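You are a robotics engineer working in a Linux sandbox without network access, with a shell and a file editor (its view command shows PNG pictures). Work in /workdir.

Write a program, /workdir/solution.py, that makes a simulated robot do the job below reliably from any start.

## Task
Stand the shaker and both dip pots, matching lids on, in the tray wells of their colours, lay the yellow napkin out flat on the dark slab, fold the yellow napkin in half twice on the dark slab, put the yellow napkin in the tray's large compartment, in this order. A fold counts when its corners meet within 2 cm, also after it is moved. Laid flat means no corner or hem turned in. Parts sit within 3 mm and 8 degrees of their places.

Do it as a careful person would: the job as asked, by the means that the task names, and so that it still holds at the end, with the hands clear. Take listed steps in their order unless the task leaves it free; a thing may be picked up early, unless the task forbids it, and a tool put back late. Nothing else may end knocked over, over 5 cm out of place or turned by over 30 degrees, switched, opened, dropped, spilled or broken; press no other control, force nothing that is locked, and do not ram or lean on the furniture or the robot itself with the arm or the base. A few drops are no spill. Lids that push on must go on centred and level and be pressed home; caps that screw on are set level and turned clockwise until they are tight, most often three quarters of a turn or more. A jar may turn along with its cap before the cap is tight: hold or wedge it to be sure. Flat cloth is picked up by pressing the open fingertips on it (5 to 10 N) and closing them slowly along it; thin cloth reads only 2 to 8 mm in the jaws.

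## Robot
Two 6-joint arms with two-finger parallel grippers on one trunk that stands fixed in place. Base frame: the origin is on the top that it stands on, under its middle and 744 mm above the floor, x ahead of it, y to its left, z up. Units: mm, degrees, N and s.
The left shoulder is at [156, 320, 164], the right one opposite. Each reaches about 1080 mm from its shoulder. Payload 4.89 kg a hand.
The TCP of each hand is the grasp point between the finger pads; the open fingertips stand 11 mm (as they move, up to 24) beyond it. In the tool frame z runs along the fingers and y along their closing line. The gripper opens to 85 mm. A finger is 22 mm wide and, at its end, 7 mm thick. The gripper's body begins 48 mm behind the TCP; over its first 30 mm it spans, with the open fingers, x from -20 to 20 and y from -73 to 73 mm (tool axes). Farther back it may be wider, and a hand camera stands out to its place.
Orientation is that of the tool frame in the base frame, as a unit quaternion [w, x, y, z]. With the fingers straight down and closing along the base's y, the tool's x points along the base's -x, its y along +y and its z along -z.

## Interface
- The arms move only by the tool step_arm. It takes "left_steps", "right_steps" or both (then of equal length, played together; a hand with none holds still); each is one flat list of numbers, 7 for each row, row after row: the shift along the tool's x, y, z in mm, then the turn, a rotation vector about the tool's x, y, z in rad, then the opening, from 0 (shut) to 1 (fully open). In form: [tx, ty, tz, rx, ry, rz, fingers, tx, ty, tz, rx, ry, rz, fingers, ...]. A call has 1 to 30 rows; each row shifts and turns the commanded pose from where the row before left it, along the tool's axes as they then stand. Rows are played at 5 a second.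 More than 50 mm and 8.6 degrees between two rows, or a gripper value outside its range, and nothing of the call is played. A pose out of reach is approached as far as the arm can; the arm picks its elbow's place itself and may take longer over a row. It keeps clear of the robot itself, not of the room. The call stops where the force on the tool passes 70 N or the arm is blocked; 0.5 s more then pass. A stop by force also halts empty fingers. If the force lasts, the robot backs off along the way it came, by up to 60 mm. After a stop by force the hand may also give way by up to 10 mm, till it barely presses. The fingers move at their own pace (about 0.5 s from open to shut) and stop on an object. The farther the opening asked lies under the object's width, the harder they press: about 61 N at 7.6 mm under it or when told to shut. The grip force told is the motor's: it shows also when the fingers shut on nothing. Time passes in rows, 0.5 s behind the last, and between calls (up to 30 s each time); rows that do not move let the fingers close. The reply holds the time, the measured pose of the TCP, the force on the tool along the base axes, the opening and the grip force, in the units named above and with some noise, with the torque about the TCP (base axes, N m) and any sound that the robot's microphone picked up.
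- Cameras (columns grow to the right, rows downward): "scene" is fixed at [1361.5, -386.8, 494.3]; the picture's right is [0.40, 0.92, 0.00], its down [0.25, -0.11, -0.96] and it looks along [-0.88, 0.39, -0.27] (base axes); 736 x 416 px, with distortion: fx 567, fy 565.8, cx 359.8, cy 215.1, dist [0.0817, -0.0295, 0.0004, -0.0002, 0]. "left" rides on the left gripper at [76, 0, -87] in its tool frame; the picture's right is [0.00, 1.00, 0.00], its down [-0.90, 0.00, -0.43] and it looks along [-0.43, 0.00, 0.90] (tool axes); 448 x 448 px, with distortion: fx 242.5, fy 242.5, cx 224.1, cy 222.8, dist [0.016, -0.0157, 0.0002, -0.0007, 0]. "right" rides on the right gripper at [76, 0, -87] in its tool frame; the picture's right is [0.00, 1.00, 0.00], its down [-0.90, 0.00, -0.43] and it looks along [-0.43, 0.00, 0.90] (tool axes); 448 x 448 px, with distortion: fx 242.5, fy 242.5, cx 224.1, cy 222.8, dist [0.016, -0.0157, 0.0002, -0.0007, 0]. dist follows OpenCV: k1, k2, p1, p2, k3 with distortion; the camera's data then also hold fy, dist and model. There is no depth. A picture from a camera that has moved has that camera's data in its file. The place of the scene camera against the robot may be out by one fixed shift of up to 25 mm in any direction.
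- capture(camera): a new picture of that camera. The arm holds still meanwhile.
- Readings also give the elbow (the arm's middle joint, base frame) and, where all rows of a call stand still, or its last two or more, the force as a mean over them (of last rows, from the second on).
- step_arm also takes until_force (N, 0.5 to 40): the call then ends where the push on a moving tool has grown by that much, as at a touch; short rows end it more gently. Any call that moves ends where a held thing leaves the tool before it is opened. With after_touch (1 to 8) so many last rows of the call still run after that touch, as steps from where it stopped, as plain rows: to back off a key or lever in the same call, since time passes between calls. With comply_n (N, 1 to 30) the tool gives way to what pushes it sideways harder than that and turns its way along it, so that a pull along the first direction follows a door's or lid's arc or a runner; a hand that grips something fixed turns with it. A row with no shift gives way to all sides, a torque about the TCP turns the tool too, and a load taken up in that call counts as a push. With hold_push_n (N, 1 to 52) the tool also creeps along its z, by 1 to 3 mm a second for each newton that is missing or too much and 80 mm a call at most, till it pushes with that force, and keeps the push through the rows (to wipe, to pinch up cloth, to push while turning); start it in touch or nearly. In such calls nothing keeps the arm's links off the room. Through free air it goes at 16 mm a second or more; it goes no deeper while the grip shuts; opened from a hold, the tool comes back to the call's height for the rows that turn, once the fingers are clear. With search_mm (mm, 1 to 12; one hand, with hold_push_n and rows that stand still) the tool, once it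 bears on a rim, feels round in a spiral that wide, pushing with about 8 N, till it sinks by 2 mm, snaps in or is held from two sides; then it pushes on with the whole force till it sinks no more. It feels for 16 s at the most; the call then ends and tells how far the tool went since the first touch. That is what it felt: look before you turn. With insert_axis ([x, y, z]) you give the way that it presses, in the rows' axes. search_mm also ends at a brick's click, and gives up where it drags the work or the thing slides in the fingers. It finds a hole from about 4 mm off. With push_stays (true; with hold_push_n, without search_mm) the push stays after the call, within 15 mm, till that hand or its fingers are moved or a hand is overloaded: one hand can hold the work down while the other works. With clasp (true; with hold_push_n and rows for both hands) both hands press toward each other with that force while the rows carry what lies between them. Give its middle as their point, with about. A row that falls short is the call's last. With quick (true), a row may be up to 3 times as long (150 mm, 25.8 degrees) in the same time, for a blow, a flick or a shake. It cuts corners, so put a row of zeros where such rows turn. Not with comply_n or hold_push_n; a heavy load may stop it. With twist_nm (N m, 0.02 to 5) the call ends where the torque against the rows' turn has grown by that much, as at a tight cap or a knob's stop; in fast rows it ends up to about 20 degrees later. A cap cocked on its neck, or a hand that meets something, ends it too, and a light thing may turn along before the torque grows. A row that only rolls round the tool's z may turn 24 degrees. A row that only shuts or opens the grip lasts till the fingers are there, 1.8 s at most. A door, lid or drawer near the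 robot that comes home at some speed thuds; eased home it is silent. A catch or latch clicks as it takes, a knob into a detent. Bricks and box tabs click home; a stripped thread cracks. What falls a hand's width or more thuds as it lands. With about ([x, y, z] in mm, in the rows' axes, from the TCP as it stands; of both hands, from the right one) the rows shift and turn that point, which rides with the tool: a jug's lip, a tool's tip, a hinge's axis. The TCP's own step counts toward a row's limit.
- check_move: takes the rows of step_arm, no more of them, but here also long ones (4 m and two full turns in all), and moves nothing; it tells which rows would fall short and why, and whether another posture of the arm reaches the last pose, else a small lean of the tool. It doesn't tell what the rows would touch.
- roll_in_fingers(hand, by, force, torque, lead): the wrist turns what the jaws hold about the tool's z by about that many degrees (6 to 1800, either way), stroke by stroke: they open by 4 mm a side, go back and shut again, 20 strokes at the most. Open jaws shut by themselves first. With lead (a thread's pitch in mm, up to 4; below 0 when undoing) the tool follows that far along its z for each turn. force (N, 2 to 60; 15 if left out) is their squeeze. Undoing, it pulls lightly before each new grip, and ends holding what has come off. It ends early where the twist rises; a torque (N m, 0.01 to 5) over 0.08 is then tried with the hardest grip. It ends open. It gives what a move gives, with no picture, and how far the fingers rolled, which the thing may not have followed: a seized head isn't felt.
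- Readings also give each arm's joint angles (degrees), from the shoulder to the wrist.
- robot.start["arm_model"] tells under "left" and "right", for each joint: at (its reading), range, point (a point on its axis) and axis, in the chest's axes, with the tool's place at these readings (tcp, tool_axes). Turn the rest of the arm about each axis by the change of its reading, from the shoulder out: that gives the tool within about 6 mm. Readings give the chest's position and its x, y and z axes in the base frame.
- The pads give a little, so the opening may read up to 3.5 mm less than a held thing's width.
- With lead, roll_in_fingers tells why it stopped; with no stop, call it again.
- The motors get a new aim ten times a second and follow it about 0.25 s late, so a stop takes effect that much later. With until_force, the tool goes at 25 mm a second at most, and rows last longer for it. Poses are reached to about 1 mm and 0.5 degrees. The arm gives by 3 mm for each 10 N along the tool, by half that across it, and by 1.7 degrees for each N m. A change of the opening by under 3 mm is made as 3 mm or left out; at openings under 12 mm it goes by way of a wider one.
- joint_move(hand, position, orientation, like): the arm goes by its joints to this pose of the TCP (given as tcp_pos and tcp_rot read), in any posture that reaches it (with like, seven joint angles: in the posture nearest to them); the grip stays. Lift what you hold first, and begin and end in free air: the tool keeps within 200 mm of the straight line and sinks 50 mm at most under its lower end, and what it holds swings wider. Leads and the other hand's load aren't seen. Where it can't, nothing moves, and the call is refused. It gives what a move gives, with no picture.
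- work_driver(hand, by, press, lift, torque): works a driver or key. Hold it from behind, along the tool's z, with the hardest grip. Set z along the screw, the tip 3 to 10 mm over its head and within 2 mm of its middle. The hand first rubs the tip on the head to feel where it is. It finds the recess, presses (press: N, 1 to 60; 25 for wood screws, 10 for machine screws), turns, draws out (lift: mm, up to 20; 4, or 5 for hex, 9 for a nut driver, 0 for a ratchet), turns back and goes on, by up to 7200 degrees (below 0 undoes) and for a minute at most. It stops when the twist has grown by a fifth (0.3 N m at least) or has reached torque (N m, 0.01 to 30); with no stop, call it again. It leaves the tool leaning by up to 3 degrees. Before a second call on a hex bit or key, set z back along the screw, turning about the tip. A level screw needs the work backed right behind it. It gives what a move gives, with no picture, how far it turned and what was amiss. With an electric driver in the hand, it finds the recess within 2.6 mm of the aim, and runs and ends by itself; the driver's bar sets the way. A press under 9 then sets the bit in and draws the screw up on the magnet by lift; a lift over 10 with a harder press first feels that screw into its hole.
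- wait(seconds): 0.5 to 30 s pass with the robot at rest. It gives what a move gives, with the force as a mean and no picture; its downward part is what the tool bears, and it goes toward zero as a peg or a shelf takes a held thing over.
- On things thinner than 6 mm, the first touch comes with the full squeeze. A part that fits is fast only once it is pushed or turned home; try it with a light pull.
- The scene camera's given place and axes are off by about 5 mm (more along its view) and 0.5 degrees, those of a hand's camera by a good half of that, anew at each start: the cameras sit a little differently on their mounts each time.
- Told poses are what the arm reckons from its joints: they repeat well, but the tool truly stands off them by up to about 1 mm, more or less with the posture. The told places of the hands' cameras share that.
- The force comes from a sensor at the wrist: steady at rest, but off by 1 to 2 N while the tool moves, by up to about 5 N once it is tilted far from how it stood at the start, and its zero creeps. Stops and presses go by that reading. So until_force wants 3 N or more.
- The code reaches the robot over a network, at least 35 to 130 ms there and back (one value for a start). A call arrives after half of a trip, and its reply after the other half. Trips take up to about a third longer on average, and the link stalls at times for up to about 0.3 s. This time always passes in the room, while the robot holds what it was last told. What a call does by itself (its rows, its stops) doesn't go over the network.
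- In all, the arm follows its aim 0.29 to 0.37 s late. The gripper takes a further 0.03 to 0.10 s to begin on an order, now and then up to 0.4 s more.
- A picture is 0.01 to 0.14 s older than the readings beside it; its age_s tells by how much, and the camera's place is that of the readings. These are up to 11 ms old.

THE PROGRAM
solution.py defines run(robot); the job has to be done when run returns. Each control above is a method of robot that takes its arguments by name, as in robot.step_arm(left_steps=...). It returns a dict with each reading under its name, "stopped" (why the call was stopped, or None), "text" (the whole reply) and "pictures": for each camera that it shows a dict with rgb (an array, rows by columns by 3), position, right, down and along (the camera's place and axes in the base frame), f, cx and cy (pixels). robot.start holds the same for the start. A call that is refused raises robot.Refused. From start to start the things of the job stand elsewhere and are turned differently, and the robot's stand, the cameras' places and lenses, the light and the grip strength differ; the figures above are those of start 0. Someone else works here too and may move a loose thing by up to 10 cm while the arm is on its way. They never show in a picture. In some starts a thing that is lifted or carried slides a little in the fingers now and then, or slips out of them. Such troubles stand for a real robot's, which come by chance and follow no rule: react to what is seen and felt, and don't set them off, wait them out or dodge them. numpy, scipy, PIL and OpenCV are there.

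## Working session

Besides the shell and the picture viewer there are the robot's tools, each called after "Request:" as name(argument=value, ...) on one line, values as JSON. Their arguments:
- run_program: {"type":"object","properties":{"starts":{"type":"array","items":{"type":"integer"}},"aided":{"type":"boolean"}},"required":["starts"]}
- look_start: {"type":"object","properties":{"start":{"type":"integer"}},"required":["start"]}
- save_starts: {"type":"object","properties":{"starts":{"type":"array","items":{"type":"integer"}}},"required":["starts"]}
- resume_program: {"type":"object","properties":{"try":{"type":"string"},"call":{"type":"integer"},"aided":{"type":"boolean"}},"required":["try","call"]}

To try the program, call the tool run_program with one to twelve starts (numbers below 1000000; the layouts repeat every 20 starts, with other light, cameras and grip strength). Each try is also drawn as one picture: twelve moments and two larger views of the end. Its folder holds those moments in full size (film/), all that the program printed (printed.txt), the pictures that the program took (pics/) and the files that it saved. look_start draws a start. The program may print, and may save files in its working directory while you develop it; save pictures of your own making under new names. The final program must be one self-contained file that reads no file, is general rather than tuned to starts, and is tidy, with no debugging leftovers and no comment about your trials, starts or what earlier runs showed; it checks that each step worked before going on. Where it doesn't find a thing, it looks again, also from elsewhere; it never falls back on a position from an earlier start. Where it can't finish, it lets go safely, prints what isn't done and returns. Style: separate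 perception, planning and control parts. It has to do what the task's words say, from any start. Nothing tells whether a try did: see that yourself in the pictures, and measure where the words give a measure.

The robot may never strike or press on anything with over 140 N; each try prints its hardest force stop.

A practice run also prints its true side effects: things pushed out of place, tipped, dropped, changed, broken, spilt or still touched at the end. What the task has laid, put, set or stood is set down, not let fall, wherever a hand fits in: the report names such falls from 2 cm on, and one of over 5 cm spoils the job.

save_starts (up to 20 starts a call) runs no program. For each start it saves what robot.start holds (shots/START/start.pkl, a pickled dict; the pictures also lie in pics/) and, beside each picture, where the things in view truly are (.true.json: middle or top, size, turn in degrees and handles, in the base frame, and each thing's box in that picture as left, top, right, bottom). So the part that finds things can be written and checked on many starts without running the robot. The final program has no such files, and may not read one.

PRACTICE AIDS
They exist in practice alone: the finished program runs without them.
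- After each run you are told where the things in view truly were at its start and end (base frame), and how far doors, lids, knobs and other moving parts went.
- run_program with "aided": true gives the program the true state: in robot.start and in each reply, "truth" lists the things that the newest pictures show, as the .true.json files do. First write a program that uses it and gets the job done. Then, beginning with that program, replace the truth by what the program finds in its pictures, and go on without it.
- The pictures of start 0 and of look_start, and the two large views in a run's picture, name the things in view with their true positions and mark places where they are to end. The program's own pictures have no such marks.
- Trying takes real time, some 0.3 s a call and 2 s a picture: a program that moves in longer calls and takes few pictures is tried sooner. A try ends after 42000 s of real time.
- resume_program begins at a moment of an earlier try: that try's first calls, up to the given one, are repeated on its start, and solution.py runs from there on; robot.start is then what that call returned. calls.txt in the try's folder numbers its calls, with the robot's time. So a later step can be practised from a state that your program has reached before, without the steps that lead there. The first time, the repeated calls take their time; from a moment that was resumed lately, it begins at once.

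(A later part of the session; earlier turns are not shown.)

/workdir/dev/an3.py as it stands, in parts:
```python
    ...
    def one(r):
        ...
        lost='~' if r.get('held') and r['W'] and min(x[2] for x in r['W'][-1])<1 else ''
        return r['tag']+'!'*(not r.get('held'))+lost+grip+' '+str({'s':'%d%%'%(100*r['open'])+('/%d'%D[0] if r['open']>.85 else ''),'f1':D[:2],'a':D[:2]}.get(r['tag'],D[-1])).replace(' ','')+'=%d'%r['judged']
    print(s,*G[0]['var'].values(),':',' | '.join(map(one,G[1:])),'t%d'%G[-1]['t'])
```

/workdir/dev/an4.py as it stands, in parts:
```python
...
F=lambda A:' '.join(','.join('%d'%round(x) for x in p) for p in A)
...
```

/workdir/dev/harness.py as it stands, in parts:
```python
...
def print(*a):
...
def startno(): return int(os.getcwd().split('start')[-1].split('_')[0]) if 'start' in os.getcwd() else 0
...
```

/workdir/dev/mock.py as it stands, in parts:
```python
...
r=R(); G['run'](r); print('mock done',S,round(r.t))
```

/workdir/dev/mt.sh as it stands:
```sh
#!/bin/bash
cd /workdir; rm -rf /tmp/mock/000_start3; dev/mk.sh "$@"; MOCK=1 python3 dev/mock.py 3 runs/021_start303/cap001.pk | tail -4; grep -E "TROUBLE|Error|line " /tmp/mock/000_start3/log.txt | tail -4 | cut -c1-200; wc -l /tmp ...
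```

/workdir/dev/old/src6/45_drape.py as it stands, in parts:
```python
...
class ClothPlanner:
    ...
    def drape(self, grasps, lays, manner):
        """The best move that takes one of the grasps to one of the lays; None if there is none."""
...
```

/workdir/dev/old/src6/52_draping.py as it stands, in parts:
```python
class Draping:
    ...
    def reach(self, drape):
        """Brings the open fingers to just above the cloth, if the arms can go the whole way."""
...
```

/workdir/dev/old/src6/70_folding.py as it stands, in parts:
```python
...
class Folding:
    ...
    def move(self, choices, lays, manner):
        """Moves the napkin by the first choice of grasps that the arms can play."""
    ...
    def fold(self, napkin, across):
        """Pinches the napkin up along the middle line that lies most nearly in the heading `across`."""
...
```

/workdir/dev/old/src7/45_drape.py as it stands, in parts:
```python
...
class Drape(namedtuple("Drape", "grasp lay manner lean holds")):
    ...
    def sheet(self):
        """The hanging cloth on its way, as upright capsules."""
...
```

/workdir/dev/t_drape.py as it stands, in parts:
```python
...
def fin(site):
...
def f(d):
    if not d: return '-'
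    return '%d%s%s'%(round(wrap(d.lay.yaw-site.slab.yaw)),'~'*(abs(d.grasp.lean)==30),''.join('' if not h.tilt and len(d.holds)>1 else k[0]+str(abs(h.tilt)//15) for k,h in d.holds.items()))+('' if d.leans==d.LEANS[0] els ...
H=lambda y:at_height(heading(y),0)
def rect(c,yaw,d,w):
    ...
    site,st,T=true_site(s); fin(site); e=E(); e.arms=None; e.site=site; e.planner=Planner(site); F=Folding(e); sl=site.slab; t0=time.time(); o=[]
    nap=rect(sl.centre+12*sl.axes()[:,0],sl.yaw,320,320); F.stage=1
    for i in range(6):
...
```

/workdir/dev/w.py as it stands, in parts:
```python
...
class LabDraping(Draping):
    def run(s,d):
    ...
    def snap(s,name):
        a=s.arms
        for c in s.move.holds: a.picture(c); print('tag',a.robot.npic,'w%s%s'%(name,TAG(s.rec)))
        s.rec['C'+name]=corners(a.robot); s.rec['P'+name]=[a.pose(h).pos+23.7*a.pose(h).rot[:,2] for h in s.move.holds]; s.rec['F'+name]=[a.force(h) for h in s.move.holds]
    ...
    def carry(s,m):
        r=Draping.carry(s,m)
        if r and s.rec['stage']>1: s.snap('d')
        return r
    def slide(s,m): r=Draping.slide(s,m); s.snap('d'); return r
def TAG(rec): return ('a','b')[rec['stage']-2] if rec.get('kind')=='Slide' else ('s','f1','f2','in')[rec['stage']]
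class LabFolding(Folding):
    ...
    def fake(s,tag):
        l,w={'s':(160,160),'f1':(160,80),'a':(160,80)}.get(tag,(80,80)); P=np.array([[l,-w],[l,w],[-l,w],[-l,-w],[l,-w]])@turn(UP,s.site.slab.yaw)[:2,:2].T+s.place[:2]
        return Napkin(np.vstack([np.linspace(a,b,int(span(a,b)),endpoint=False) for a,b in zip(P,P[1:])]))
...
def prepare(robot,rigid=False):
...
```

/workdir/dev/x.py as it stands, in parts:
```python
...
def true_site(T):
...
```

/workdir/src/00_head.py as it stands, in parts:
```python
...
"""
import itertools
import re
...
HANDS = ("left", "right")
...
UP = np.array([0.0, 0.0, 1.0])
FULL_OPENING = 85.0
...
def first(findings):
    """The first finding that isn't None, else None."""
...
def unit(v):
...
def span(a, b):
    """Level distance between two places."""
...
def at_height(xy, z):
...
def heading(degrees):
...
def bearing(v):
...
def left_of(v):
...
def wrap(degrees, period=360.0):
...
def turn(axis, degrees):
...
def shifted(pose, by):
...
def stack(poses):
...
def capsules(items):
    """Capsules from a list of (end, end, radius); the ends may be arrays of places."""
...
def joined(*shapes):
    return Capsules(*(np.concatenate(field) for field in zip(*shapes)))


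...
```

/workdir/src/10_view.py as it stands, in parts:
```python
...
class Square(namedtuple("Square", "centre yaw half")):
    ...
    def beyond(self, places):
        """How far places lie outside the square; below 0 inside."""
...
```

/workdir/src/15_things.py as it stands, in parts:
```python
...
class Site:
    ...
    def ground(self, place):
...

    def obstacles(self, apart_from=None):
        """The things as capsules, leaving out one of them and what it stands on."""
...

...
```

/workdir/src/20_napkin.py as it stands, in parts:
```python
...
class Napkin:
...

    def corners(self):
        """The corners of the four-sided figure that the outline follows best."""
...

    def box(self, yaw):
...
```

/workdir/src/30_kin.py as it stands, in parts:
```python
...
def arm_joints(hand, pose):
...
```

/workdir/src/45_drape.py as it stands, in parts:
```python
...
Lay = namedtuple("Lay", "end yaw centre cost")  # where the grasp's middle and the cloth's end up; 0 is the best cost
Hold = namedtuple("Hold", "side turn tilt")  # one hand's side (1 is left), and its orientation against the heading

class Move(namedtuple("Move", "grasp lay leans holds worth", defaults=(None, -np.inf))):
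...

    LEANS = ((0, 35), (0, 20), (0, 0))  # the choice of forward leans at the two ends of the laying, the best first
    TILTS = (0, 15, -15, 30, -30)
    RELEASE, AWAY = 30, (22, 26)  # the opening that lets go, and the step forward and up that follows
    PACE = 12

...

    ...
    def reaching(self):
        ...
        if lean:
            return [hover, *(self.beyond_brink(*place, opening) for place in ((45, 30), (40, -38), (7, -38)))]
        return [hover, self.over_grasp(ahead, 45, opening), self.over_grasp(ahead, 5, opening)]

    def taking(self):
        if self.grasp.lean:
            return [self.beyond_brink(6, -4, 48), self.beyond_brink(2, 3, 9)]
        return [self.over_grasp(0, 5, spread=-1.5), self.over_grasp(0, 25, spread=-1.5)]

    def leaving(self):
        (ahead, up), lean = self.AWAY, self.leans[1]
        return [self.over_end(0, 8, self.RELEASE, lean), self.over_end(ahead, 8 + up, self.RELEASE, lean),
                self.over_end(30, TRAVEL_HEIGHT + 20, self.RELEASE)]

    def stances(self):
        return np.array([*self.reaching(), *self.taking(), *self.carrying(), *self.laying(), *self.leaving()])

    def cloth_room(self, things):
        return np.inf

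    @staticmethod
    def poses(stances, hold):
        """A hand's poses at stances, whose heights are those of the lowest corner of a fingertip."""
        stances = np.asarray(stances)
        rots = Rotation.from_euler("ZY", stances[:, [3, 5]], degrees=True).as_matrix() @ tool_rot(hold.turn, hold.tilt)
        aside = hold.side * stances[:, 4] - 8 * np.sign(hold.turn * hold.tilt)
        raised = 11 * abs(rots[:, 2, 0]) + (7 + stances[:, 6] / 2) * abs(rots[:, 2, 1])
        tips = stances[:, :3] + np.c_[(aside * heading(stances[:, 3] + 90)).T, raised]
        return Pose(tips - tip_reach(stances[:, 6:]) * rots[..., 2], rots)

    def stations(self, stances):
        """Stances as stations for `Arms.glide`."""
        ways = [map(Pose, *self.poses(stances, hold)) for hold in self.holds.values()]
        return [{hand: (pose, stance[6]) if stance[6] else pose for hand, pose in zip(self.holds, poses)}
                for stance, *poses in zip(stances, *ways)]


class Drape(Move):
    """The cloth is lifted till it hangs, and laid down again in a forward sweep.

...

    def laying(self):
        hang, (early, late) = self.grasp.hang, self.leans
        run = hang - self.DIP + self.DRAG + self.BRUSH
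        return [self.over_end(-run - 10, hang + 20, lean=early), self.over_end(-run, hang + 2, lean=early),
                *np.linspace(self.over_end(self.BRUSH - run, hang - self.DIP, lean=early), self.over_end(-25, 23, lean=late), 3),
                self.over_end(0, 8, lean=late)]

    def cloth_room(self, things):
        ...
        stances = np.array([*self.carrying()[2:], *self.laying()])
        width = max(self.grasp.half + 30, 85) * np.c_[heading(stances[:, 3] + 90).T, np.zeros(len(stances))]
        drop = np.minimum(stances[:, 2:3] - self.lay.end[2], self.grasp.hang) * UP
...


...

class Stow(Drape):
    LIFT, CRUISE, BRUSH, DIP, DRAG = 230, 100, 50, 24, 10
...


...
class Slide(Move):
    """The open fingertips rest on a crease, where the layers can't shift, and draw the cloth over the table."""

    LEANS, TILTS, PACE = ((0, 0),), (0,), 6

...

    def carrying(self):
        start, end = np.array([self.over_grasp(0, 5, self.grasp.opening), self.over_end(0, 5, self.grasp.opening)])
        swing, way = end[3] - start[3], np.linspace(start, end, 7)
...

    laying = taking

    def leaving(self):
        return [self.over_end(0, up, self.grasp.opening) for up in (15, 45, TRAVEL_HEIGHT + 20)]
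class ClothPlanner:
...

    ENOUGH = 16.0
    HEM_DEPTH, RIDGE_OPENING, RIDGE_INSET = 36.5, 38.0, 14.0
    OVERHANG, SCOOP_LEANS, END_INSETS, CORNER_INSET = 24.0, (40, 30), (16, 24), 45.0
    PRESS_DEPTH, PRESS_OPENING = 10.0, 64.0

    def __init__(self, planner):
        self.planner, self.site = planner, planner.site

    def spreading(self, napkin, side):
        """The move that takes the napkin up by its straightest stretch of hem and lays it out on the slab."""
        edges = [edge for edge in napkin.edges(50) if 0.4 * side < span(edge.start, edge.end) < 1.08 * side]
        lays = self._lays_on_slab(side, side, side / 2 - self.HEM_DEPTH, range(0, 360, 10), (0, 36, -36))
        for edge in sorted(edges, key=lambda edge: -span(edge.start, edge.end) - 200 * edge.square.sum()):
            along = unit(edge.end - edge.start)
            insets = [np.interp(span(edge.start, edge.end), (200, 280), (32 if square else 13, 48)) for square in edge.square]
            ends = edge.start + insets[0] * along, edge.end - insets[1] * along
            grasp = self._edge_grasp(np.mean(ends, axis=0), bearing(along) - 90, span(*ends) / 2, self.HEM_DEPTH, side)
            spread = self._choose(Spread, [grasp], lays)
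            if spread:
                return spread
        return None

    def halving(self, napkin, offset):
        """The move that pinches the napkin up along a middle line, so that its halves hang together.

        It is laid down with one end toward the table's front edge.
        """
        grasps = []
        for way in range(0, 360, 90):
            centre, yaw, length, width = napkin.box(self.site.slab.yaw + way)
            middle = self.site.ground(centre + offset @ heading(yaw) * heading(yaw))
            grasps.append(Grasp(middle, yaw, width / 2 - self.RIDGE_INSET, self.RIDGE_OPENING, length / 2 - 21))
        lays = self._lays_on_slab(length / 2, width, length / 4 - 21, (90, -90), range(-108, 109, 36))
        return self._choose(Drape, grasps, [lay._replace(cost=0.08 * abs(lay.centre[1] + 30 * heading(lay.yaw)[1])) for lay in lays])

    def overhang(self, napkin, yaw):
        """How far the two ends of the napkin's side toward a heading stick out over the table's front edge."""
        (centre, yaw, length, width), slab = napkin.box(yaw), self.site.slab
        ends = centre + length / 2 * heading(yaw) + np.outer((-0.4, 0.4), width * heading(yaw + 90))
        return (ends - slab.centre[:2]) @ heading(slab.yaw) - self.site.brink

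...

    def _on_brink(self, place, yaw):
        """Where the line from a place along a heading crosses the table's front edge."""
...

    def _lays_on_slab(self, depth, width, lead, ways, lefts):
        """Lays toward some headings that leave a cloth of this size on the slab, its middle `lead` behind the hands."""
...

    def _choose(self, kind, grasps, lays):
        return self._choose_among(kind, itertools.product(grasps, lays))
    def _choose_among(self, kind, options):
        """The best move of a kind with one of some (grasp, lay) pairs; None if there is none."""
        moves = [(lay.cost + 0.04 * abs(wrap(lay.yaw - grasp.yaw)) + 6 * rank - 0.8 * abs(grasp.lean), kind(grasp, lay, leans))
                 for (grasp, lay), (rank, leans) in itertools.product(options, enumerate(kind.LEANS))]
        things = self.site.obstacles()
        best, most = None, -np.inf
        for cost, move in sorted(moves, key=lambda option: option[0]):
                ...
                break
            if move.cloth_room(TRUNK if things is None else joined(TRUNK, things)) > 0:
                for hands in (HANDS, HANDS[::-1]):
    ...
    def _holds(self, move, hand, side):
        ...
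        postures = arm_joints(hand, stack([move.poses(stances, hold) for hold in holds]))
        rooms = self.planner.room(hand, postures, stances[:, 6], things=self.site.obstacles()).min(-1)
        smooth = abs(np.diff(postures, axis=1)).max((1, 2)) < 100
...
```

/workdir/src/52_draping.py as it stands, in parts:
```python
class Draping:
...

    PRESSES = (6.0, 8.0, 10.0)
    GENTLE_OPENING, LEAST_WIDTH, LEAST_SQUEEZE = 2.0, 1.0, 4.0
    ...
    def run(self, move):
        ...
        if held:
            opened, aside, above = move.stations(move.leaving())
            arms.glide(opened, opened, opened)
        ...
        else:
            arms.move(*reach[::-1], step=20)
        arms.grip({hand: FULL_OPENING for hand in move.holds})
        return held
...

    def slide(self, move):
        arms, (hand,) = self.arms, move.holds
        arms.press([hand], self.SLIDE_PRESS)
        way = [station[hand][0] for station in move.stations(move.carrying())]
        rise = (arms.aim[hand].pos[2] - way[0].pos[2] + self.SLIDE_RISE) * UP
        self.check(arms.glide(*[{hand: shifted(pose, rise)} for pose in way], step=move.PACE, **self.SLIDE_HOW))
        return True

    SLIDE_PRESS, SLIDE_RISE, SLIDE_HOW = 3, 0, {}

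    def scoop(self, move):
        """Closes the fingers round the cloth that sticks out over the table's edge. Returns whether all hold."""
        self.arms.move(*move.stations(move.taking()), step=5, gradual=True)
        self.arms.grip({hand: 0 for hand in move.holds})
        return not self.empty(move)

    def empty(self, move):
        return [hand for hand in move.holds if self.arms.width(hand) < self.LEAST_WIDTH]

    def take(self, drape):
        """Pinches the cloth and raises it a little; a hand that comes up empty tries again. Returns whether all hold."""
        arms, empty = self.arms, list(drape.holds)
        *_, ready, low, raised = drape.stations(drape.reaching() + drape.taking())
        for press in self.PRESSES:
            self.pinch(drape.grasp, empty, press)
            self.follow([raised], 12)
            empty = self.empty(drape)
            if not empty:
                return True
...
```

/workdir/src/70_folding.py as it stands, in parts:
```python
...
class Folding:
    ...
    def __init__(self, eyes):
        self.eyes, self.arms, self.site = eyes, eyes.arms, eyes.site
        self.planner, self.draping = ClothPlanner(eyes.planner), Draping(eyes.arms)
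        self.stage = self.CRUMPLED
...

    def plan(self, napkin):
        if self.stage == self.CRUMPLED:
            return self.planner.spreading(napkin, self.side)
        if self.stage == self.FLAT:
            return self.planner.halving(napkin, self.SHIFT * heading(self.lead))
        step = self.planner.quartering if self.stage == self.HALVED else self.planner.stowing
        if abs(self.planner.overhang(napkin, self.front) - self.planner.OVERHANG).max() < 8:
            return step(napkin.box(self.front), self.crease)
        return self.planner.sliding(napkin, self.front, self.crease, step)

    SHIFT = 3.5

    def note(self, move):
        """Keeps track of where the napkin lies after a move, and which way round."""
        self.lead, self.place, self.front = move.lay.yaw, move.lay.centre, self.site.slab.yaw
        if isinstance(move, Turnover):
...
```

View /tmp/m.png

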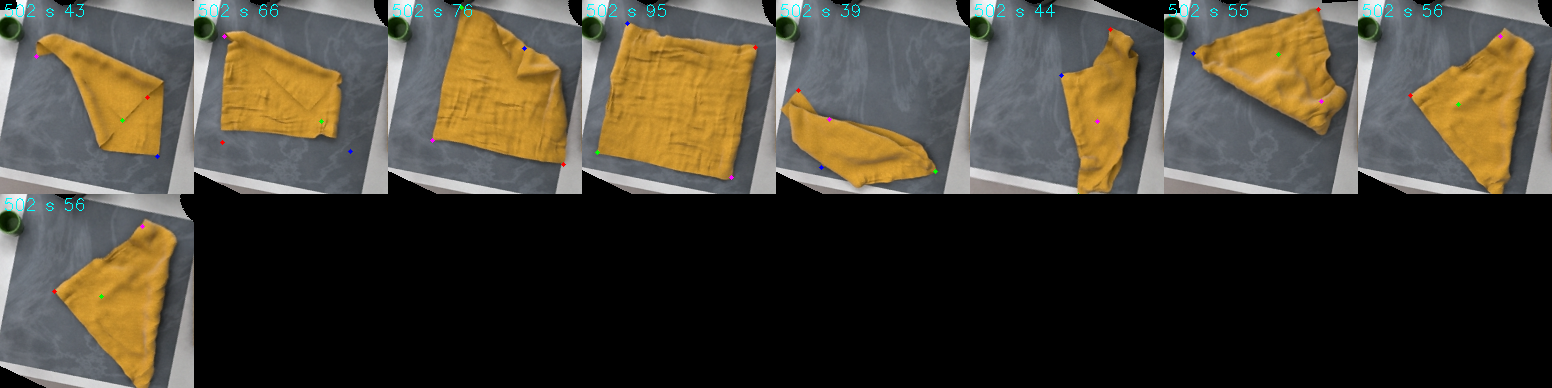

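```bash
cd /workdir && cp -r src dev/old/src8
cat > /tmp/p.py <<'E'
import sys; sys.path.insert(0,'dev'); from ed import *
f='src/45_drape.py'
sub(f,'''Hold = namedtuple(''','''# The cloth as a rectangle. `yaw` points to the side that is to be scooped up next; the last crease lies on that
# side's left (1) or right (-1), or there is none (0).
Sheet = namedtuple("Sheet", "centre yaw length width crease")
Hold = namedtuple(''')
sub(f,'''            return [hover, *(self.beyond_brink(*place, opening) for place in ((45, 30), (40, -38), (7, -38)))]
''','''            under = 17 - opening * abs(heading(lean)[1])
            return [hover, *(self.beyond_brink(*place, opening) for place in ((50, 30), (45, under), (8, under)))]
''')
sub(f,'''[self.beyond_brink(6, -4, 48), self.beyond_brink(2, 3, 9)]''','''[self.beyond_brink(8, 2, self.grasp.opening), self.beyond_brink(2, 4, 9)]''')
sub(f,'''        return [self.over_end(0, 8, self.RELEASE, lean), self.over_end(ahead, 8 + up, self.RELEASE, lean),
                self.over_end(30, TRAVEL_HEIGHT + 20, self.RELEASE)]

    def stances(self):
        return np.array([*self.reaching(), *self.taking(), *self.carrying(), *self.laying(), *self.leaving()])
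''','''        return [self.over_end(0, 8, self.RELEASE, lean), self.over_end(ahead, 8 + up, self.RELEASE, lean)]

    def patting(self):
        """The way down onto a scooped hem, which the fingers have bent up."""
        return [self.over_end(12, up, 10) for up in (35, 6)] if self.grasp.lean else []

    def rising(self):
        return [self.over_end(20, TRAVEL_HEIGHT + 20, self.RELEASE)]

    def stances(self):
        phases = self.reaching, self.taking, self.carrying, self.laying, self.leaving, self.patting, self.rising
        return np.array([stance for phase in phases for stance in phase()])
''')
sub(f,'''    def cloth_room(self, things):
        return np.inf
''','''    def cloth_room(self, site):
        return np.inf
''')
sub(f,'''    def cloth_room(self, things):
        """The room that the hanging cloth leaves to things on its way."""
''','''    def cloth_room(self, site):
        """The room that the hanging cloth leaves to things on its way."""
        things = joined(TRUNK, site.obstacles(), None if isinstance(self, Stow) else site.tray_rims())
''')
sub(f,'''class Stow(Drape):''','''class Flatten(Spread):
    LEANS, AWAY = ((0, 30), (0, 15), (0, 0), (-20, -10)), (36, 8)


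class Stow(Drape):''')
sub(f,'''"""The open fingertips rest on a crease, where the layers can't shift, and draw the cloth over the table."""

    LEANS, TILTS, PACE = ((0, 0),), (0,), 6''','''"""The fingertips rest on the cloth and draw it over the table."""

    LEANS, PACE = ((0, 0),), 6''')
sub(f,'''    laying = taking

    def leaving(self):''','''    laying = leaving = taking

    def rising(self):''')
cut(f,'    ENOUGH = 16.0','    def _on_brink','''    ENOUGH = 16.0
    HEM_DEPTH, RIDGE_OPENING, RIDGE_INSET = 36.5, 38.0, 14.0
    OVERHANG, SCOOP_LEANS = 28.0, (55, 40, 30)
    HEM_INSET, END_INSETS, CORNER_INSET = 22.0, (16, 24), 35.0

    def __init__(self, planner):
        self.planner, self.site = planner, planner.site

    def spreading(self, napkin, side):
        """The move that pinches the napkin up along a stretch of hem that ends in a corner.

        It is laid down so that the other hem from that corner faces the table's front edge.
        """
        edges = [edge for edge in napkin.edges(50) if 0.4 * side < span(edge.start, edge.end) < 1.08 * side and edge.square.any()]
        for edge in sorted(edges, key=lambda edge: -span(edge.start, edge.end) - 200 * edge.square.sum()):
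            along = unit(edge.end - edge.start)
            insets = [np.interp(span(edge.start, edge.end), (200, 280), (32 if square else 13, 48)) for square in edge.square]
            ends = edge.start + insets[0] * along, edge.end - insets[1] * along
            grasp = self._edge_grasp(np.mean(ends, axis=0), bearing(along) - 90, span(*ends) / 2, self.HEM_DEPTH, side)
            ways = {way + off: 0.25 * abs(off) for way in np.array([90, -90])[edge.square] for off in range(-40, 41, 10)}
            spread = self._choose(Spread, [grasp], self._lays(side, side / 2, side / 2 - self.HEM_DEPTH, ways, self._near(45)))
            if spread:
                return spread
        return None

    def flattening(self, sheet):
        """The move that scoops the napkin up by both corners of a hem and lays it out on the slab."""
        middle, side = self._on_brink(sheet.centre, sheet.yaw), sheet.length
        grasps = [grasp for face in (1, -1) for grasp in self._scoops(middle, face, sheet.width / 2 - self.HEM_INSET, side - self.OVERHANG)]
        ways = {way + off: 0.3 * abs(off) + 0.05 * abs(way - 180) for way in (0, 90, 180, 270) for off in (0, 10, -10)}
        return self._choose(Flatten, grasps, self._lays(side, side, side / 2 - self.OVERHANG, ways, self._near(12)))

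    def halving(self, napkin):
        """The move that pinches the napkin up along a middle line, so that its halves hang together.

        It is laid down with one end toward the table's front edge, where the hands can make the next fold.
        """
        grasps, places = [], {}
        for way in range(0, 360, 90):
            centre, yaw, length, width = napkin.box(self.site.slab.yaw + way)
            grasps.append(Grasp(self.site.ground(centre), yaw, width / 2 - self.RIDGE_INSET, self.RIDGE_OPENING, length / 2 - 21))
        for left in range(-108, 109, 36):
            following = self.quartering(self._at_brink(Sheet(centre, yaw, width, length / 2, 1), left))
            places.update({(ahead, left): 0.1 * ahead - (following.worth / 2 if following else -10) for ahead in (12, 36)})
        return self._choose(Drape, grasps, self._lays(length / 2, width, length / 4 - 21, {90: 0, -90: 0}, places))

    def quartering(self, sheet):
        """The move that turns the halved napkin's outer end over onto the other."""
        (open_inset, crease_inset), axes = self.END_INSETS, turn(UP, sheet.yaw)
        hinge = self.site.ground(sheet.centre) + axes @ [0, sheet.crease * (open_inset - crease_inset) / 2, 0]
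        middle = self._on_brink(hinge, sheet.yaw)
        grasps = self._scoops(middle, -1, (sheet.width - open_inset - crease_inset) / 2, span(middle, hinge))
        lay = Lay(2 * hinge - middle + 7 * axes[:, 0], 2 * sheet.yaw - grasps[0].yaw, hinge - sheet.length / 4 * axes[:, 0], 0)
        return self._choose(Turnover, grasps, [lay])

    def stowing(self, sheet):
        """The move that takes the folded napkin next to its loose corners and lays it in the tray."""
        (centre, yaw, _), hang = self.site.tray.compartment, sheet.length - self.OVERHANG
        aside = sheet.crease * (self.CORNER_INSET - sheet.width / 2)
        middle = self._on_brink(sheet.centre + aside * heading(sheet.yaw + 90), sheet.yaw)
        return self._choose_among(Stow, [
            (grasp, Lay(centre + turn(UP, way) @ [hang - sheet.length / 2, face * aside, 0], way, centre, 0))
            for face in (1, -1) for grasp in self._scoops(middle, face, 0, hang) for way in yaw + np.arange(0, 360, 90)])

    def sticks_out(self, sheet):
        """Whether a sheet's side sticks out over the table's front edge as far as a scoop needs."""
        slab = self.site.slab
        ends = sheet.centre + sheet.length / 2 * heading(sheet.yaw) + np.outer((-0.4, 0.4), sheet.width * heading(sheet.yaw + 90))
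        return abs((ends - slab.centre[:2]) @ heading(slab.yaw) - self.site.brink - self.OVERHANG + 2).max() < 9

    def sliding(self, sheet, then):
        """The move that slides a sheet till its side sticks out. `then` plans the move that is to follow."""
        slab, grasp, lays = self.site.slab, self._press(sheet), []
        swing = wrap(slab.yaw - sheet.yaw)
        offset = turn(UP, swing) @ at_height(grasp.middle[:2] - sheet.centre, 0)
        drawn = (grasp.middle - offset - slab.centre) @ slab.axes()[:, 1] + 0.9 * sheet.crease * abs(swing)
        for aside in (-140, -100, -75, -50, -25, 0, 25, 50, 75, 100, 140):
            goal = self._at_brink(sheet, drawn + aside)
            following = abs(drawn + aside) + sheet.width / 2 < slab.half and then(goal)
            if following:
                centre, pushed = at_height(goal.centre, self.site.level), max(-sheet.crease * aside, 0)
                lays.append(Lay(centre + offset, grasp.yaw + swing, centre, 0.15 * abs(aside) + 0.3 * pushed - following.worth))
        return self._choose(Slide, [grasp], lays)

    def _press(self, sheet):
        """Where fingertips rest to slide a sheet: behind its hem, or on its crease, where the layers can't shift."""
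        def place(back, left):
            return self.site.ground(sheet.centre + (sheet.length / 2 - back) * heading(sheet.yaw) + left * heading(sheet.yaw + 90))

        back, crease = self.OVERHANG + 22, sheet.crease * (sheet.width / 2 - 12)
        if not sheet.crease:
            return Grasp(place(back, 0), sheet.yaw, sheet.width / 2 - 30, 10, 0)
        if sheet.length > 1.5 * sheet.width:
            return Grasp(place(sheet.length / 2, crease), sheet.yaw + 90 * sheet.crease, sheet.length / 2 - back, 10, 0)
        return Grasp(place(back + 26, crease), sheet.yaw, 0, 64, 0)

    def _at_brink(self, sheet, left):
        """A sheet as it lies with its side sticking out, so far to the left of the slab's middle."""
        slab = self.site.slab
        centre = slab.centre + slab.axes() @ [self.site.brink + self.OVERHANG - sheet.length / 2, left, 0]
        return sheet._replace(centre=centre[:2], yaw=slab.yaw)

    def _scoops(self, middle, face, half, hang):
        """Grasps at the table's front edge, heading outward (face 1) or inward (-1)."""
        return [Grasp(middle, self.site.slab.yaw + 90 - 90 * face, half, FULL_OPENING, hang, lean=face * lean) for lean in self.SCOOP_LEANS]

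''')
cut(f,'    def _lays_on_slab','    def _choose(self','''    @staticmethod
    def _near(best):
        """Places round one that lies so far ahead of the slab's middle, with their costs."""
        return {(best + ahead, left): 0.12 * np.hypot(ahead, left) for ahead in (0, 24) for left in (0, 36, -36)}

    def _lays(self, depth, width, lead, ways, places):
        """Lays that leave a cloth of this size on the slab, its middle `lead` behind the hands.

        `ways` and `places` hold headings and places in the slab's frame, with their costs.
        """
        slab, lays = self.site.slab, []
        corners = np.array(list(itertools.product((-depth / 2, depth / 2), (-width / 2, width / 2), [0])))
        for way, place in itertools.product(ways, places):
            centre, axes = slab.centre + slab.axes() @ at_height(place, 0), turn(UP, slab.yaw + way)
            if slab.beyond(centre + corners @ axes.T).max() < -6:
                lays.append(Lay(centre + lead * axes[:, 0], slab.yaw + way, centre, ways[way] + places[place]))
        return lays

''')
sub(f,'''        things = self.site.obstacles()
        best, most = None, -np.inf''','''        best, most = None, -np.inf''')
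sub(f,'move.cloth_room(TRUNK if things is None else joined(TRUNK, things)) > 0','move.cloth_room(self.site) > 0')
sub(f,'things=self.site.obstacles()).min(-1)','things=joined(self.site.obstacles(), self.site.tray_rims())).min(-1)')
sub(f,'- 0.8 * abs(grasp.lean)','- 0.6 * abs(grasp.lean)')
sub('src/00_head.py','for field in zip(*shapes)))','for field in zip(*filter(None, shapes))))')
sub('src/15_things.py','''    def obstacles(self''','''    def tray_rims(self):
        """The tray's walls as capsules."""
        centre, half = at_height(self.tray.compartment.centre, self.level + 12), self.tray.compartment.half + 7
        to_wells = at_height(self.tray.wells["grey"].foot - centre, 0)
        across = half * np.cross(UP, unit(to_wells))
        bars = [centre - half * unit(to_wells), centre + half * unit(to_wells), centre + 1.27 * to_wells]
        return capsules([*((bar - across, bar + across, 8) for bar in bars),
                         *((bars[0] + side, bars[2] + side, 8) for side in (across, -across))])

    def obstacles(self''')
f='src/52_draping.py'
cut(f,'''            opened, aside, above''','''        else:
            arms.move(*reach[::-1]''','''            self.leave(move)
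''')
cut(f,'    def slide(self','    def scoop(self','''    def slide(self, move):
        arms, way = self.arms, move.stations(move.carrying())
        arms.press(move.holds, self.LIGHT_PRESS)
        rises = {hand: (arms.aim[hand].pos[2] - pose.pos[2]) * UP for hand, (pose, _) in way[0].items()}
        self.check(arms.glide(*[{hand: shifted(station[hand][0], rises[hand]) for hand in rises} for station in way], step=move.PACE))
        return True

    def leave(self, move):
        """Lets go of the cloth, pats it down where it was held and lifts the hands."""
        arms = self.arms
        if move.leaving():
            opened, aside = move.stations(move.leaving())
            arms.glide(opened, opened, opened)
            arms.move(aside, step=10)
        if move.patting():
            self.pat(move)
        arms.move(*move.stations(move.rising()), step=25, gradual=True)

    def pat(self, move):
        self.check(self.arms.glide(*move.stations(move.patting()), step=6, gradual=True))
        self.arms.press(move.holds, self.LIGHT_PRESS)

''')
sub(f,'PRESSES = (6.0, 8.0, 10.0)','LIGHT_PRESS, PRESSES = 4.5, (6.0, 8.0, 10.0)\n    FIRM = (Drape,)')
sub(f,'''            self.pinch(drape.grasp, empty, press)
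''','''            self.pinch(drape.grasp, empty, press)
            if type(drape) in self.FIRM:
                arms.grip({hand: 0 for hand in empty})
''')
f='src/70_folding.py'
cut(f,'    def plan(self','    def note(self','''    def plan(self, napkin):
        planner = self.planner
        if self.stage == self.FLAT:
            return planner.halving(napkin)
        if self.stage > self.FLAT:
            step = planner.quartering if self.stage == self.HALVED else planner.stowing
            return self.by_the_brink(Sheet(*napkin.box(self.front), self.crease), step)
        hem = napkin.hem(self.site.slab.yaw, self.side)
        return hem and self.by_the_brink(Sheet(*hem, 0), planner.flattening) or planner.spreading(napkin, self.side)

    def by_the_brink(self, sheet, step):
        """A step that begins at the table's edge, or the slide that takes the sheet there."""
        return self.planner.sticks_out(sheet) and step(sheet) or self.planner.sliding(sheet, step)

''')
sub('src/20_napkin.py','''    def corners(self):''','''    def hem(self, yaw, side):
        """The box of the whole cloth behind a hem that lies open from corner to corner and faces about a heading, or None."""
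        for start, end, _ in self.edges(25):
            facing = bearing(end - start) - 90
            if self.area > 0.5 * side ** 2 and 0.8 * side < span(start, end) < 1.08 * side and abs(wrap(facing - yaw)) < 50:
                return (start + end) / 2 - side / 2 * heading(facing), facing, side, span(start, end)
        return None

    def corners(self):''')
E
python3 /tmp/p.py; cat > /tmp/p.py <<'E'
s=open('dev/t_drape.py').read()
a=s.index("    nap=rect(sl.centre+12")
s=s[:a]+'''    C=np.array(T['yellow napkin']['own_corners'])[:,:2]; e1=turn(UP,-33)[:2,:2]@unit(C[3]-C[1]); e2=left_of(e1); Q=[C[1],C[1]+185*e1,C[3],C[1]+125*e2,C[1]]
    nap=Napkin(np.vstack([np.linspace(p,q,int(span(p,q)),endpoint=False) for p,q in zip(Q,Q[1:])]))
    for i in range(9):
        m=F.plan(nap); o+=[type(m).__name__[:2]+(f(m).replace('-180','180') if not isinstance(m,Slide) else '')+('' if not m or isinstance(m,(Stow,Turnover)) else '@%d'%round((m.lay.centre-sl.centre)@sl.axes()[:,1]))]
        if not m or isinstance(m,Stow): break
        F.note(m); F.stage+=type(m) not in(Slide,Spread); nap=rect(m.lay.centre,sl.yaw,(220,320,320,165)[F.stage],(320,320,165,165)[F.stage])
    print(s,*o,'%.0fs'%(time.time()-t0))
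'''
s=s.replace("'~'*(abs(d.grasp.lean)==30)","{30:'~~',40:'~'}.get(abs(d.grasp.lean),'')")
open('dev/t_drape.py','w').write(s)
E
python3 /tmp/p.py; cat > dev/td.sh <<'E'
cd /workdir/dev; (python3 t_drape.py 'range(10)' > /tmp/a 2>&1 & python3 t_drape.py 'range(10,20)' > /tmp/b 2>&1; wait); cat /tmp/a /tmp/b | sed 's/@0//g; s/Tu180/Tu/'
E
bash dev/td.sh
```

```text
Still running in the background as job /tmp/bash_jobs.1000/0cc403e5a9f8 (pid 9799).
```

```bash
sleep 120; cat /tmp/a /tmp/b; ps aux | grep t_drape | head -3
```

```text
10 Sp90r1l1@0 Sl@0 Sl@0 Sl@0 Sl@0 Sl@0 Sl@0 Sl@0 Sl@0 10s
11 Sp90l1r1@0 Sl@0 Sl@0 Sl@0 Sl@0 Sl@0 Sl@0 Sl@0 Sl@0 27s
12 Sp90l2@0 Sl@0 Sl@0 Sl@0 Sl@0 Sl@0 Sl@0 Sl@0 Sl@0 111s
13 Sp90r1l1@0 Sl@0 Sl@0 Sl@0 Sl@0 Sl@0 Sl@0 Sl@0 Sl@0 5s
14 Sp100r1l1@0 Sl@0 Sl@0 Sl@0 Sl@0 Sl@0 Sl@0 Sl@0 Sl@0 48s
15 Sp90r2@0 Sl@0 Sl@0 Sl@0 Sl@0 Sl@0 Sl@0 Sl@0 Sl@0 29s
16 Sp90r2@36 Sl@36 Sl@36 Sl@36 Sl@36 Sl@36 Sl@36 Sl@36 Sl@36 213s
17 Sp90l2@0 Sl@0 Sl@0 Sl@0 Sl@0 Sl@0 Sl@0 Sl@0 Sl@0 30s
18 Sp90r1l1@0 Sl@0 Sl@0 Sl@0 Sl@0 Sl@0 Sl@0 Sl@0 Sl@0 9s
19 Sp90r1l1@0 Sl@0 Sl@0 Sl@0 Sl@0 Sl@0 Sl@0 Sl@0 Sl@0 24s
agent     9834  0.0  0.0   4320  2640 ?        S    17:31   0:00 grep t_drape
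```

```bash
pkill -f t_drape; cd /workdir; cat > /tmp/p.py <<'E'
import sys; sys.path.insert(0,'dev'); from ed import *
f='src/45_drape.py'
s=open(f).read(); a=s.index('        best, most = None, -np.inf\n')
s=s[:a]+'''        best, most = None, -np.inf
        for cost, move in sorted(moves, key=lambda option: option[0]):
            if most > self.ENOUGH - cost - 6:
                break
            for hands in (HANDS, HANDS[::-1]) if move.grasp.half else zip(HANDS):
                worths = np.inf
                for phase in move.phases():
                    worths = np.minimum(worths, self._worths(hands, tuple(map(tuple, np.round(phase, 1)))) - cost)
                    if worths.max() <= most:
                        break
                if worths.max() > most and move.cloth_room(self.site) > 0:
                    choice, most = np.unravel_index(worths.argmax(), worths.shape), worths.max()
                    best = move._replace(holds={hand: self._holds(hands, hand)[index] for hand, index in zip(hands, choice)}, worth=most)
        return best

    @staticmethod
    def _holds(hands, hand):
        """The holds that one of some hands, listed from left to right, can choose from."""
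        return [Hold(len(hands) - 1 - 2 * hands.index(hand), *way) for way in itertools.product((90, -90), (0, 15, -15, 30, -30))]

    @functools.lru_cache(maxsize=9999)
    def _worths(self, hands, stances):
        """How well hands get through stances, with an axis for each hand's holds; minus infinity where they don't."""
        openings, rooms, links, costs = np.array(stances)[:, 6], [], [], []
        for hand in hands:
            holds = self._holds(hands, hand)
            postures = arm_joints(hand, stack([Move.poses(stances, hold) for hold in holds]))
            room = self.planner.room(hand, postures, openings, things=joined(self.site.obstacles(), self.site.tray_rims())).min(-1)
            room[(abs(np.diff(postures, axis=1)) > 100).any((1, 2))] = 0
            if len(hands) == 1 and room.max() > 1:
                room[room > 1] = np.minimum(room[room > 1], self.planner.room_from_resting(hand, postures[room > 1]))
            rooms.append(room)
            links.append([arm_shape(hand, row, openings)[1] if free > 1 else None for row, free in zip(postures, room)])
            costs.append([(hold.tilt / 10) ** 2 for hold in holds])
        room = functools.reduce(np.minimum.outer, rooms)
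        for a, b in np.argwhere(room > 1) if len(hands) == 2 else ():
            room[a, b] = min(room[a, b], mutual_room(links[0][a], links[1][b]).min(), stand_room(links[1][b], links[0][a]).min())
        return np.where(room > 1, np.minimum(room, self.ENOUGH), -np.inf) - functools.reduce(np.add.outer, np.array(costs))
'''
open(f,'w').write(s)
cut(f,'    def stances(self):','    def cloth_room','''    def stances(self):
        begin, end, way = self.phases()
        return np.array([*begin, *way[1:-1], *end])

    def phases(self):
        """The stances of the move's beginning, of its end, and of the way from one to the other."""
        yield [*self.reaching(), *self.taking()]
        yield [*self.laying(), *self.leaving(), *self.patting(), *self.rising()]
        yield [self.taking()[-1], *self.carrying(), self.laying()[0]]

''')
sub(f,'    TILTS = (0, 15, -15, 30, -30)\n','')
sub(f,'''    def taking(self):
        return []

''','''    def taking(self):
        return self.reaching()[-1:]

''')
sub(f,'''np.array([self.over_grasp(0, 5, self.grasp.opening), self.over_end(0, 5, self.grasp.opening)])''','np.array(self.taking() + self.laying())')
sub(f,'''    laying = leaving = taking
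''','''    def laying(self):
        return [self.over_end(0, 5, self.grasp.opening)]

    def leaving(self):
        return []
''')
sub('src/00_head.py','import itertools','import functools\nimport itertools')
f='src/70_folding.py'
sub(f,'self.planner, self.draping = ClothPlanner(eyes.planner), Draping(eyes.arms)','self.draping = Draping(eyes.arms)')
sub(f,'planner = self.planner\n','planner = ClothPlanner(self.eyes.planner)\n')
sub(f,'return self.by_the_brink(Sheet(*napkin.box','return planner.by_the_brink(Sheet(*napkin.box')
sub(f,'hem and self.by_the_brink','hem and planner.by_the_brink')
cut(f,'    def by_the_brink','    def note','')
sub('src/45_drape.py','    def sticks_out(self, sheet):','''    def by_the_brink(self, sheet, step):
        """The move of a step that begins at the table's edge, or else the slide that takes the sheet there."""
        return self.sticks_out(sheet) and step(sheet) or self.sliding(sheet, step)

    def sticks_out(self, sheet):''')
sub('dev/t_drape.py','(220,320,320,165)','(320,320,320,165)')
sub('dev/t_drape.py',"(time.time()-t0))","(time.time()-t0),flush=True)")
E
python3 /tmp/p.py; timeout 550 bash dev/td.sh
```

```text
0 Sp100r2 Sp100 Sp100 Sp100 Sp100 Sp100 Sp100 Sp100 Sp100 114s
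1 Sp90r2 Sl Fl180r1l1^1@-36 Dr-90l1@-72 Sl@-72 Tur1l1 Sl@-72 St-78l1 11s
2 Sp90r2 Sl Fl180r1l1^1@-36 Dr90@-108 Sl@-108 Tur1l1 Sl@-83 St-79l0^1 17s
3 Sp90l1r1 Sl Fl180l1@-36 Dr-90l1@-36 Sl@-36 Tur1l1 Sl@-36 St-7l0 10s
4 Sp100r1l1 Sl Fl180r1l1@-36 Dr90r1@-108 Sl@-108 Tur1l1 Sl@-108 St-22l1 12s
5 Sp110r1l1 Sl Fl-80l1r1^1 Dr90r1l1@72 Sl@72 Tur1l1^2 Sl@72 St-5l0 15s
6 Sp90l2 Sl Fl90r1l1 Dr90r1l1@-72 Sl@-72 Tur1l1 Sl@-72 St-84l1 11s
7 Sp90r2 Sl Fl180r1l1@36 Dr90l1@36 Sl@61 Tur1l1 Sl@61 St-95l0^2 14s
8 Sp90l1 Sl Fl180l1^1@-36 Dr-90l1@-72 Sl@-97 Tur1l1 Sl@-97 St-14l0 12s
9 Sp100r1l1 Sl Fl80r1l1 Dr90r1@-72 Sl@-72 Tur1l1 Sl@-47 St-96~l1 12s
10 Sp90r1l1 Sl Fl180@-36 Dr90r1 Sl Tur1l1 Sl St79~l2^1 21s
11 Sp90l1r1 Sl Fl180r1l1@-36 Dr-90l1@-36 Sl@-61 Tur1l1 Sl@-61 St-1l0 12s
12 Sp90l2 Sl Fl-90@-36 Dr-90r1@-108 Sl@-108 Tur1l1^1 Sl@-108 St-56l1 16s
13 Sp90r1l1 Sl Fl180l1 Dr-90r1 Sl Tur1l1 Sl St-98l1 10s
14 Sp100r1l1 Sl Fl80l1 Dr90 Sl Tur1l1^1 Sl St61l1^2 15s
15 Sp90r2 Sl Fl180r1 Dr-90r1 Sl Tur1l1 Sl St108l0^3 16s
16 Sp90r2@36 Sl@36 Fl0l1r1@-36 Dr90r1@72 Sl@72 Tur1l1^3 Sl@72 St-86r0 20s
17 Sp90l2 Sl Fl-80l1 Dr90r1@-108 Sl@-108 Tur1l1 Sl@-108 St-70l1^2 12s
18 Sp90r1l1 Sl Fl180l1 Dr90r1@-36 Sl@-36 Tur1l1 Sl@-36 St-83l1 11s
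19 Sp90r1l1 Sl Fl180l1 Dr90r1@-36 Sl@-36 Tur1l1 Sl@-36 St-167r1^1 12s
```

```bash
cd /workdir/dev; cat > t_x.py <<'E'
from t_drape import *
import t_drape
site,st,T=true_site(0); fin(site); t_drape.site=site; P=ClothPlanner(Planner(site)); sl=site.slab
W=lambda ph:max(P._worths(h,tuple(map(tuple,np.round(ph,1)))).max() for h in(HANDS,HANDS[::-1]))
for v in(-75,-50,-25,0,25,50,75):
    sh=P._at_brink(Sheet(0,0,320,320,0),v); mid=P._on_brink(sh.centre,sh.yaw); Gs=[g for f in(1,-1) for g in P._scoops(mid,f,138,292)]
    print(v,[round(W(next(Flatten(g,None,None).phases())),0) for g in Gs], 'press',W(next(Slide(P._press(sh),None,None).phases())))
ways={w+o:0 for w in(0,90,180,270) for o in(0,10,-10)}
for l in P._lays(320,320,132,ways,P._near(12)):
    ms=[Flatten(Gs[3],l,le) for le in Flatten.LEANS]; print(round(l.yaw-sl.yaw),((l.centre-sl.centre)@sl.axes()).round()[:2],[round(W(list(m.phases())[1]),0) for m in ms],round(ms[0].cloth_room(site)))
E
python3 t_x.py | sed 's/np.float64//g'
```

```text
-75 [(16.0), (16.0), (16.0), (16.0), (16.0), (16.0)] press 16.0
-50 [(16.0), (16.0), (16.0), (16.0), (16.0), (16.0)] press 16.0
-25 [(16.0), (16.0), (16.0), (16.0), (16.0), (16.0)] press 16.0
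0 [(16.0), (16.0), (16.0), (16.0), (16.0), (16.0)] press 16.0
25 [(16.0), (16.0), (16.0), (16.0), (16.0), (16.0)] press 16.0
50 [(16.0), (16.0), (16.0), (16.0), (16.0), (16.0)] press 16.0
75 [(16.0), (16.0), (16.0), (16.0), (16.0), (16.0)] press 16.0
0 [12. -0.] [(-inf), (-inf), (-inf), (-inf)] 0
0 [12. 36.] [(-inf), (-inf), (-inf), (-inf)] 20
0 [ 12. -36.] [(-inf), (-inf), (-inf), (-inf)] -36
0 [36.  0.] [(-inf), (-inf), (-inf), (-inf)] -1
0 [36. 36.] [(-inf), (-inf), (-inf), (-inf)] 9
0 [ 36. -36.] [(-inf), (-inf), (-inf), (-inf)] -31
10 [12. -0.] [(-inf), (-inf), (-inf), (-inf)] -21
-10 [12. -0.] [(-inf), (-inf), (-inf), (-inf)] 12
90 [12. -0.] [(1.0), (-1.0), (2.0), (-14.0)] -31
90 [12. 36.] [(6.0), (3.0), (2.0), (4.0)] -2
90 [ 12. -36.] [(-4.0), (-3.0), (-3.0), (-10.0)] -48
90 [36.  0.] [(7.0), (7.0), (7.0), (7.0)] -31
90 [36. 36.] [(0.0), (-0.0), (1.0), (7.0)] -7
90 [ 36. -36.] [(7.0), (7.0), (7.0), (5.0)] -46
100 [12. -0.] [(-inf), (-12.0), (-7.0), (-7.0)] -52
80 [12. -0.] [(5.0), (6.0), (7.0), (-inf)] -21
180 [12. -0.] [(-inf), (-inf), (-inf), (-inf)] 0
180 [12. 36.] [(-inf), (-inf), (-inf), (-inf)] 10
180 [ 12. -36.] [(-inf), (-inf), (-inf), (-inf)] -36
180 [36.  0.] [(-inf), (-inf), (-inf), (-inf)] 5
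180 [36. 36.] [(-inf), (-inf), (-inf), (-inf)] -1
180 [ 36. -36.] [(-inf), (-inf), (-inf), (-inf)] -23
190 [12. -0.] [(-inf), (-inf), (-inf), (-inf)] -8
170 [12. -0.] [(-inf), (-inf), (-inf), (-inf)] 14
270 [12. -0.] [(-inf), (-inf), (-inf), (-inf)] -13
270 [12. 36.] [(-inf), (-inf), (-inf), (-inf)] -13
270 [ 12. -36.] [(-inf), (-inf), (-inf), (-inf)] -9
270 [36.  0.] [(-inf), (-inf), (-inf), (-inf)] -7
270 [36. 36.] [(-inf), (-inf), (-inf), (-inf)] -14
270 [ 36. -36.] [(-inf), (-inf), (-inf), (-inf)] -1
280 [12. -0.] [(-inf), (-inf), (-inf), (-inf)] -14
260 [12. -0.] [(-inf), (-inf), (-inf), (-inf)] -13
```

```bash
cd /workdir; cat > /tmp/p.py <<'E'
import sys; sys.path.insert(0,'dev'); from ed import *
f='src/45_drape.py'
sub(f,'self.grasp.half + 30, 85','self.grasp.half + 22, 85')
sub(f,'for ahead in (0, 24) for left in (0, 36, -36)','for ahead in (0, 12, 24) for left in (0, 28, -28, 40, -40)')
sub(f,'for off in (0, 10, -10)','for off in (0, 5, -5)')
sub(f,'.max() < -6:','.max() < -4:')
sub('dev/w.py',"def TAG(rec): return ('a','b')[rec['stage']-2] if rec.get('kind')=='Slide' else","def TAG(rec): return 'sh' if rec.get('kind')=='Flatten' else 'st' if rec.get('kind')=='Trail' else ('sl','','a','b')[rec['stage']] if rec.get('kind')=='Slide' else")
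sub('dev/w.py',"{'s':(160,160),","{'s':(160,160),'sh':(160,160),'sl':(160,140),")
sub('dev/w.py',"{'s':(160,160),","{'s':(160,140),")
sub('dev/w.py',"if r and s.rec['stage']>1: s.snap('d')","if r and m.grasp.lean: s.snap('d')")
sub('dev/w.py',"    def slide(s,m)","    def pat(s,m): s.snap('p'); Draping.pat(s,m)\n    def slide(s,m)")
sub('dev/w.py',"for c in s.move.holds: a.picture","for c in list(s.move.holds)[:1+(name=='r')]: a.picture")
sub('dev/an3.py',"'a':D[:2]}.get(r['tag'],D[-1])","'a':D[:2]}.get('s' if r['tag'][0]=='s' else r['tag'],D[-1])")
E
python3 /tmp/p.py; cat > dev/e40.py <<'E'
def main(robot):
    k=startno()//20%12; eyes=prepare(robot,True); F=LabFolding(eyes); F.LOOKS=13; v=F.var=dict(firm=k%2,over=(24,28,32)[k%3])
    ClothPlanner.OVERHANG=v['over']; Draping.FIRM=(Drape,Spread)[:1+v['firm']]
    try: print('left',F.run())
    except Stop: pass
E
(cd dev; python3 t_drape.py '[0]') & dev/mt.sh dev/w.py dev/e40.py; wait
```

```text
mock done 3 360
9 /tmp/mock/000_start3/rec.jsonl
0 Sp90r2@0 Sl@0 Fl90l1@40 Dr90l2@72 Sl@72 Tu180r1l1^3 Sl@72 St-27l1 26s
```

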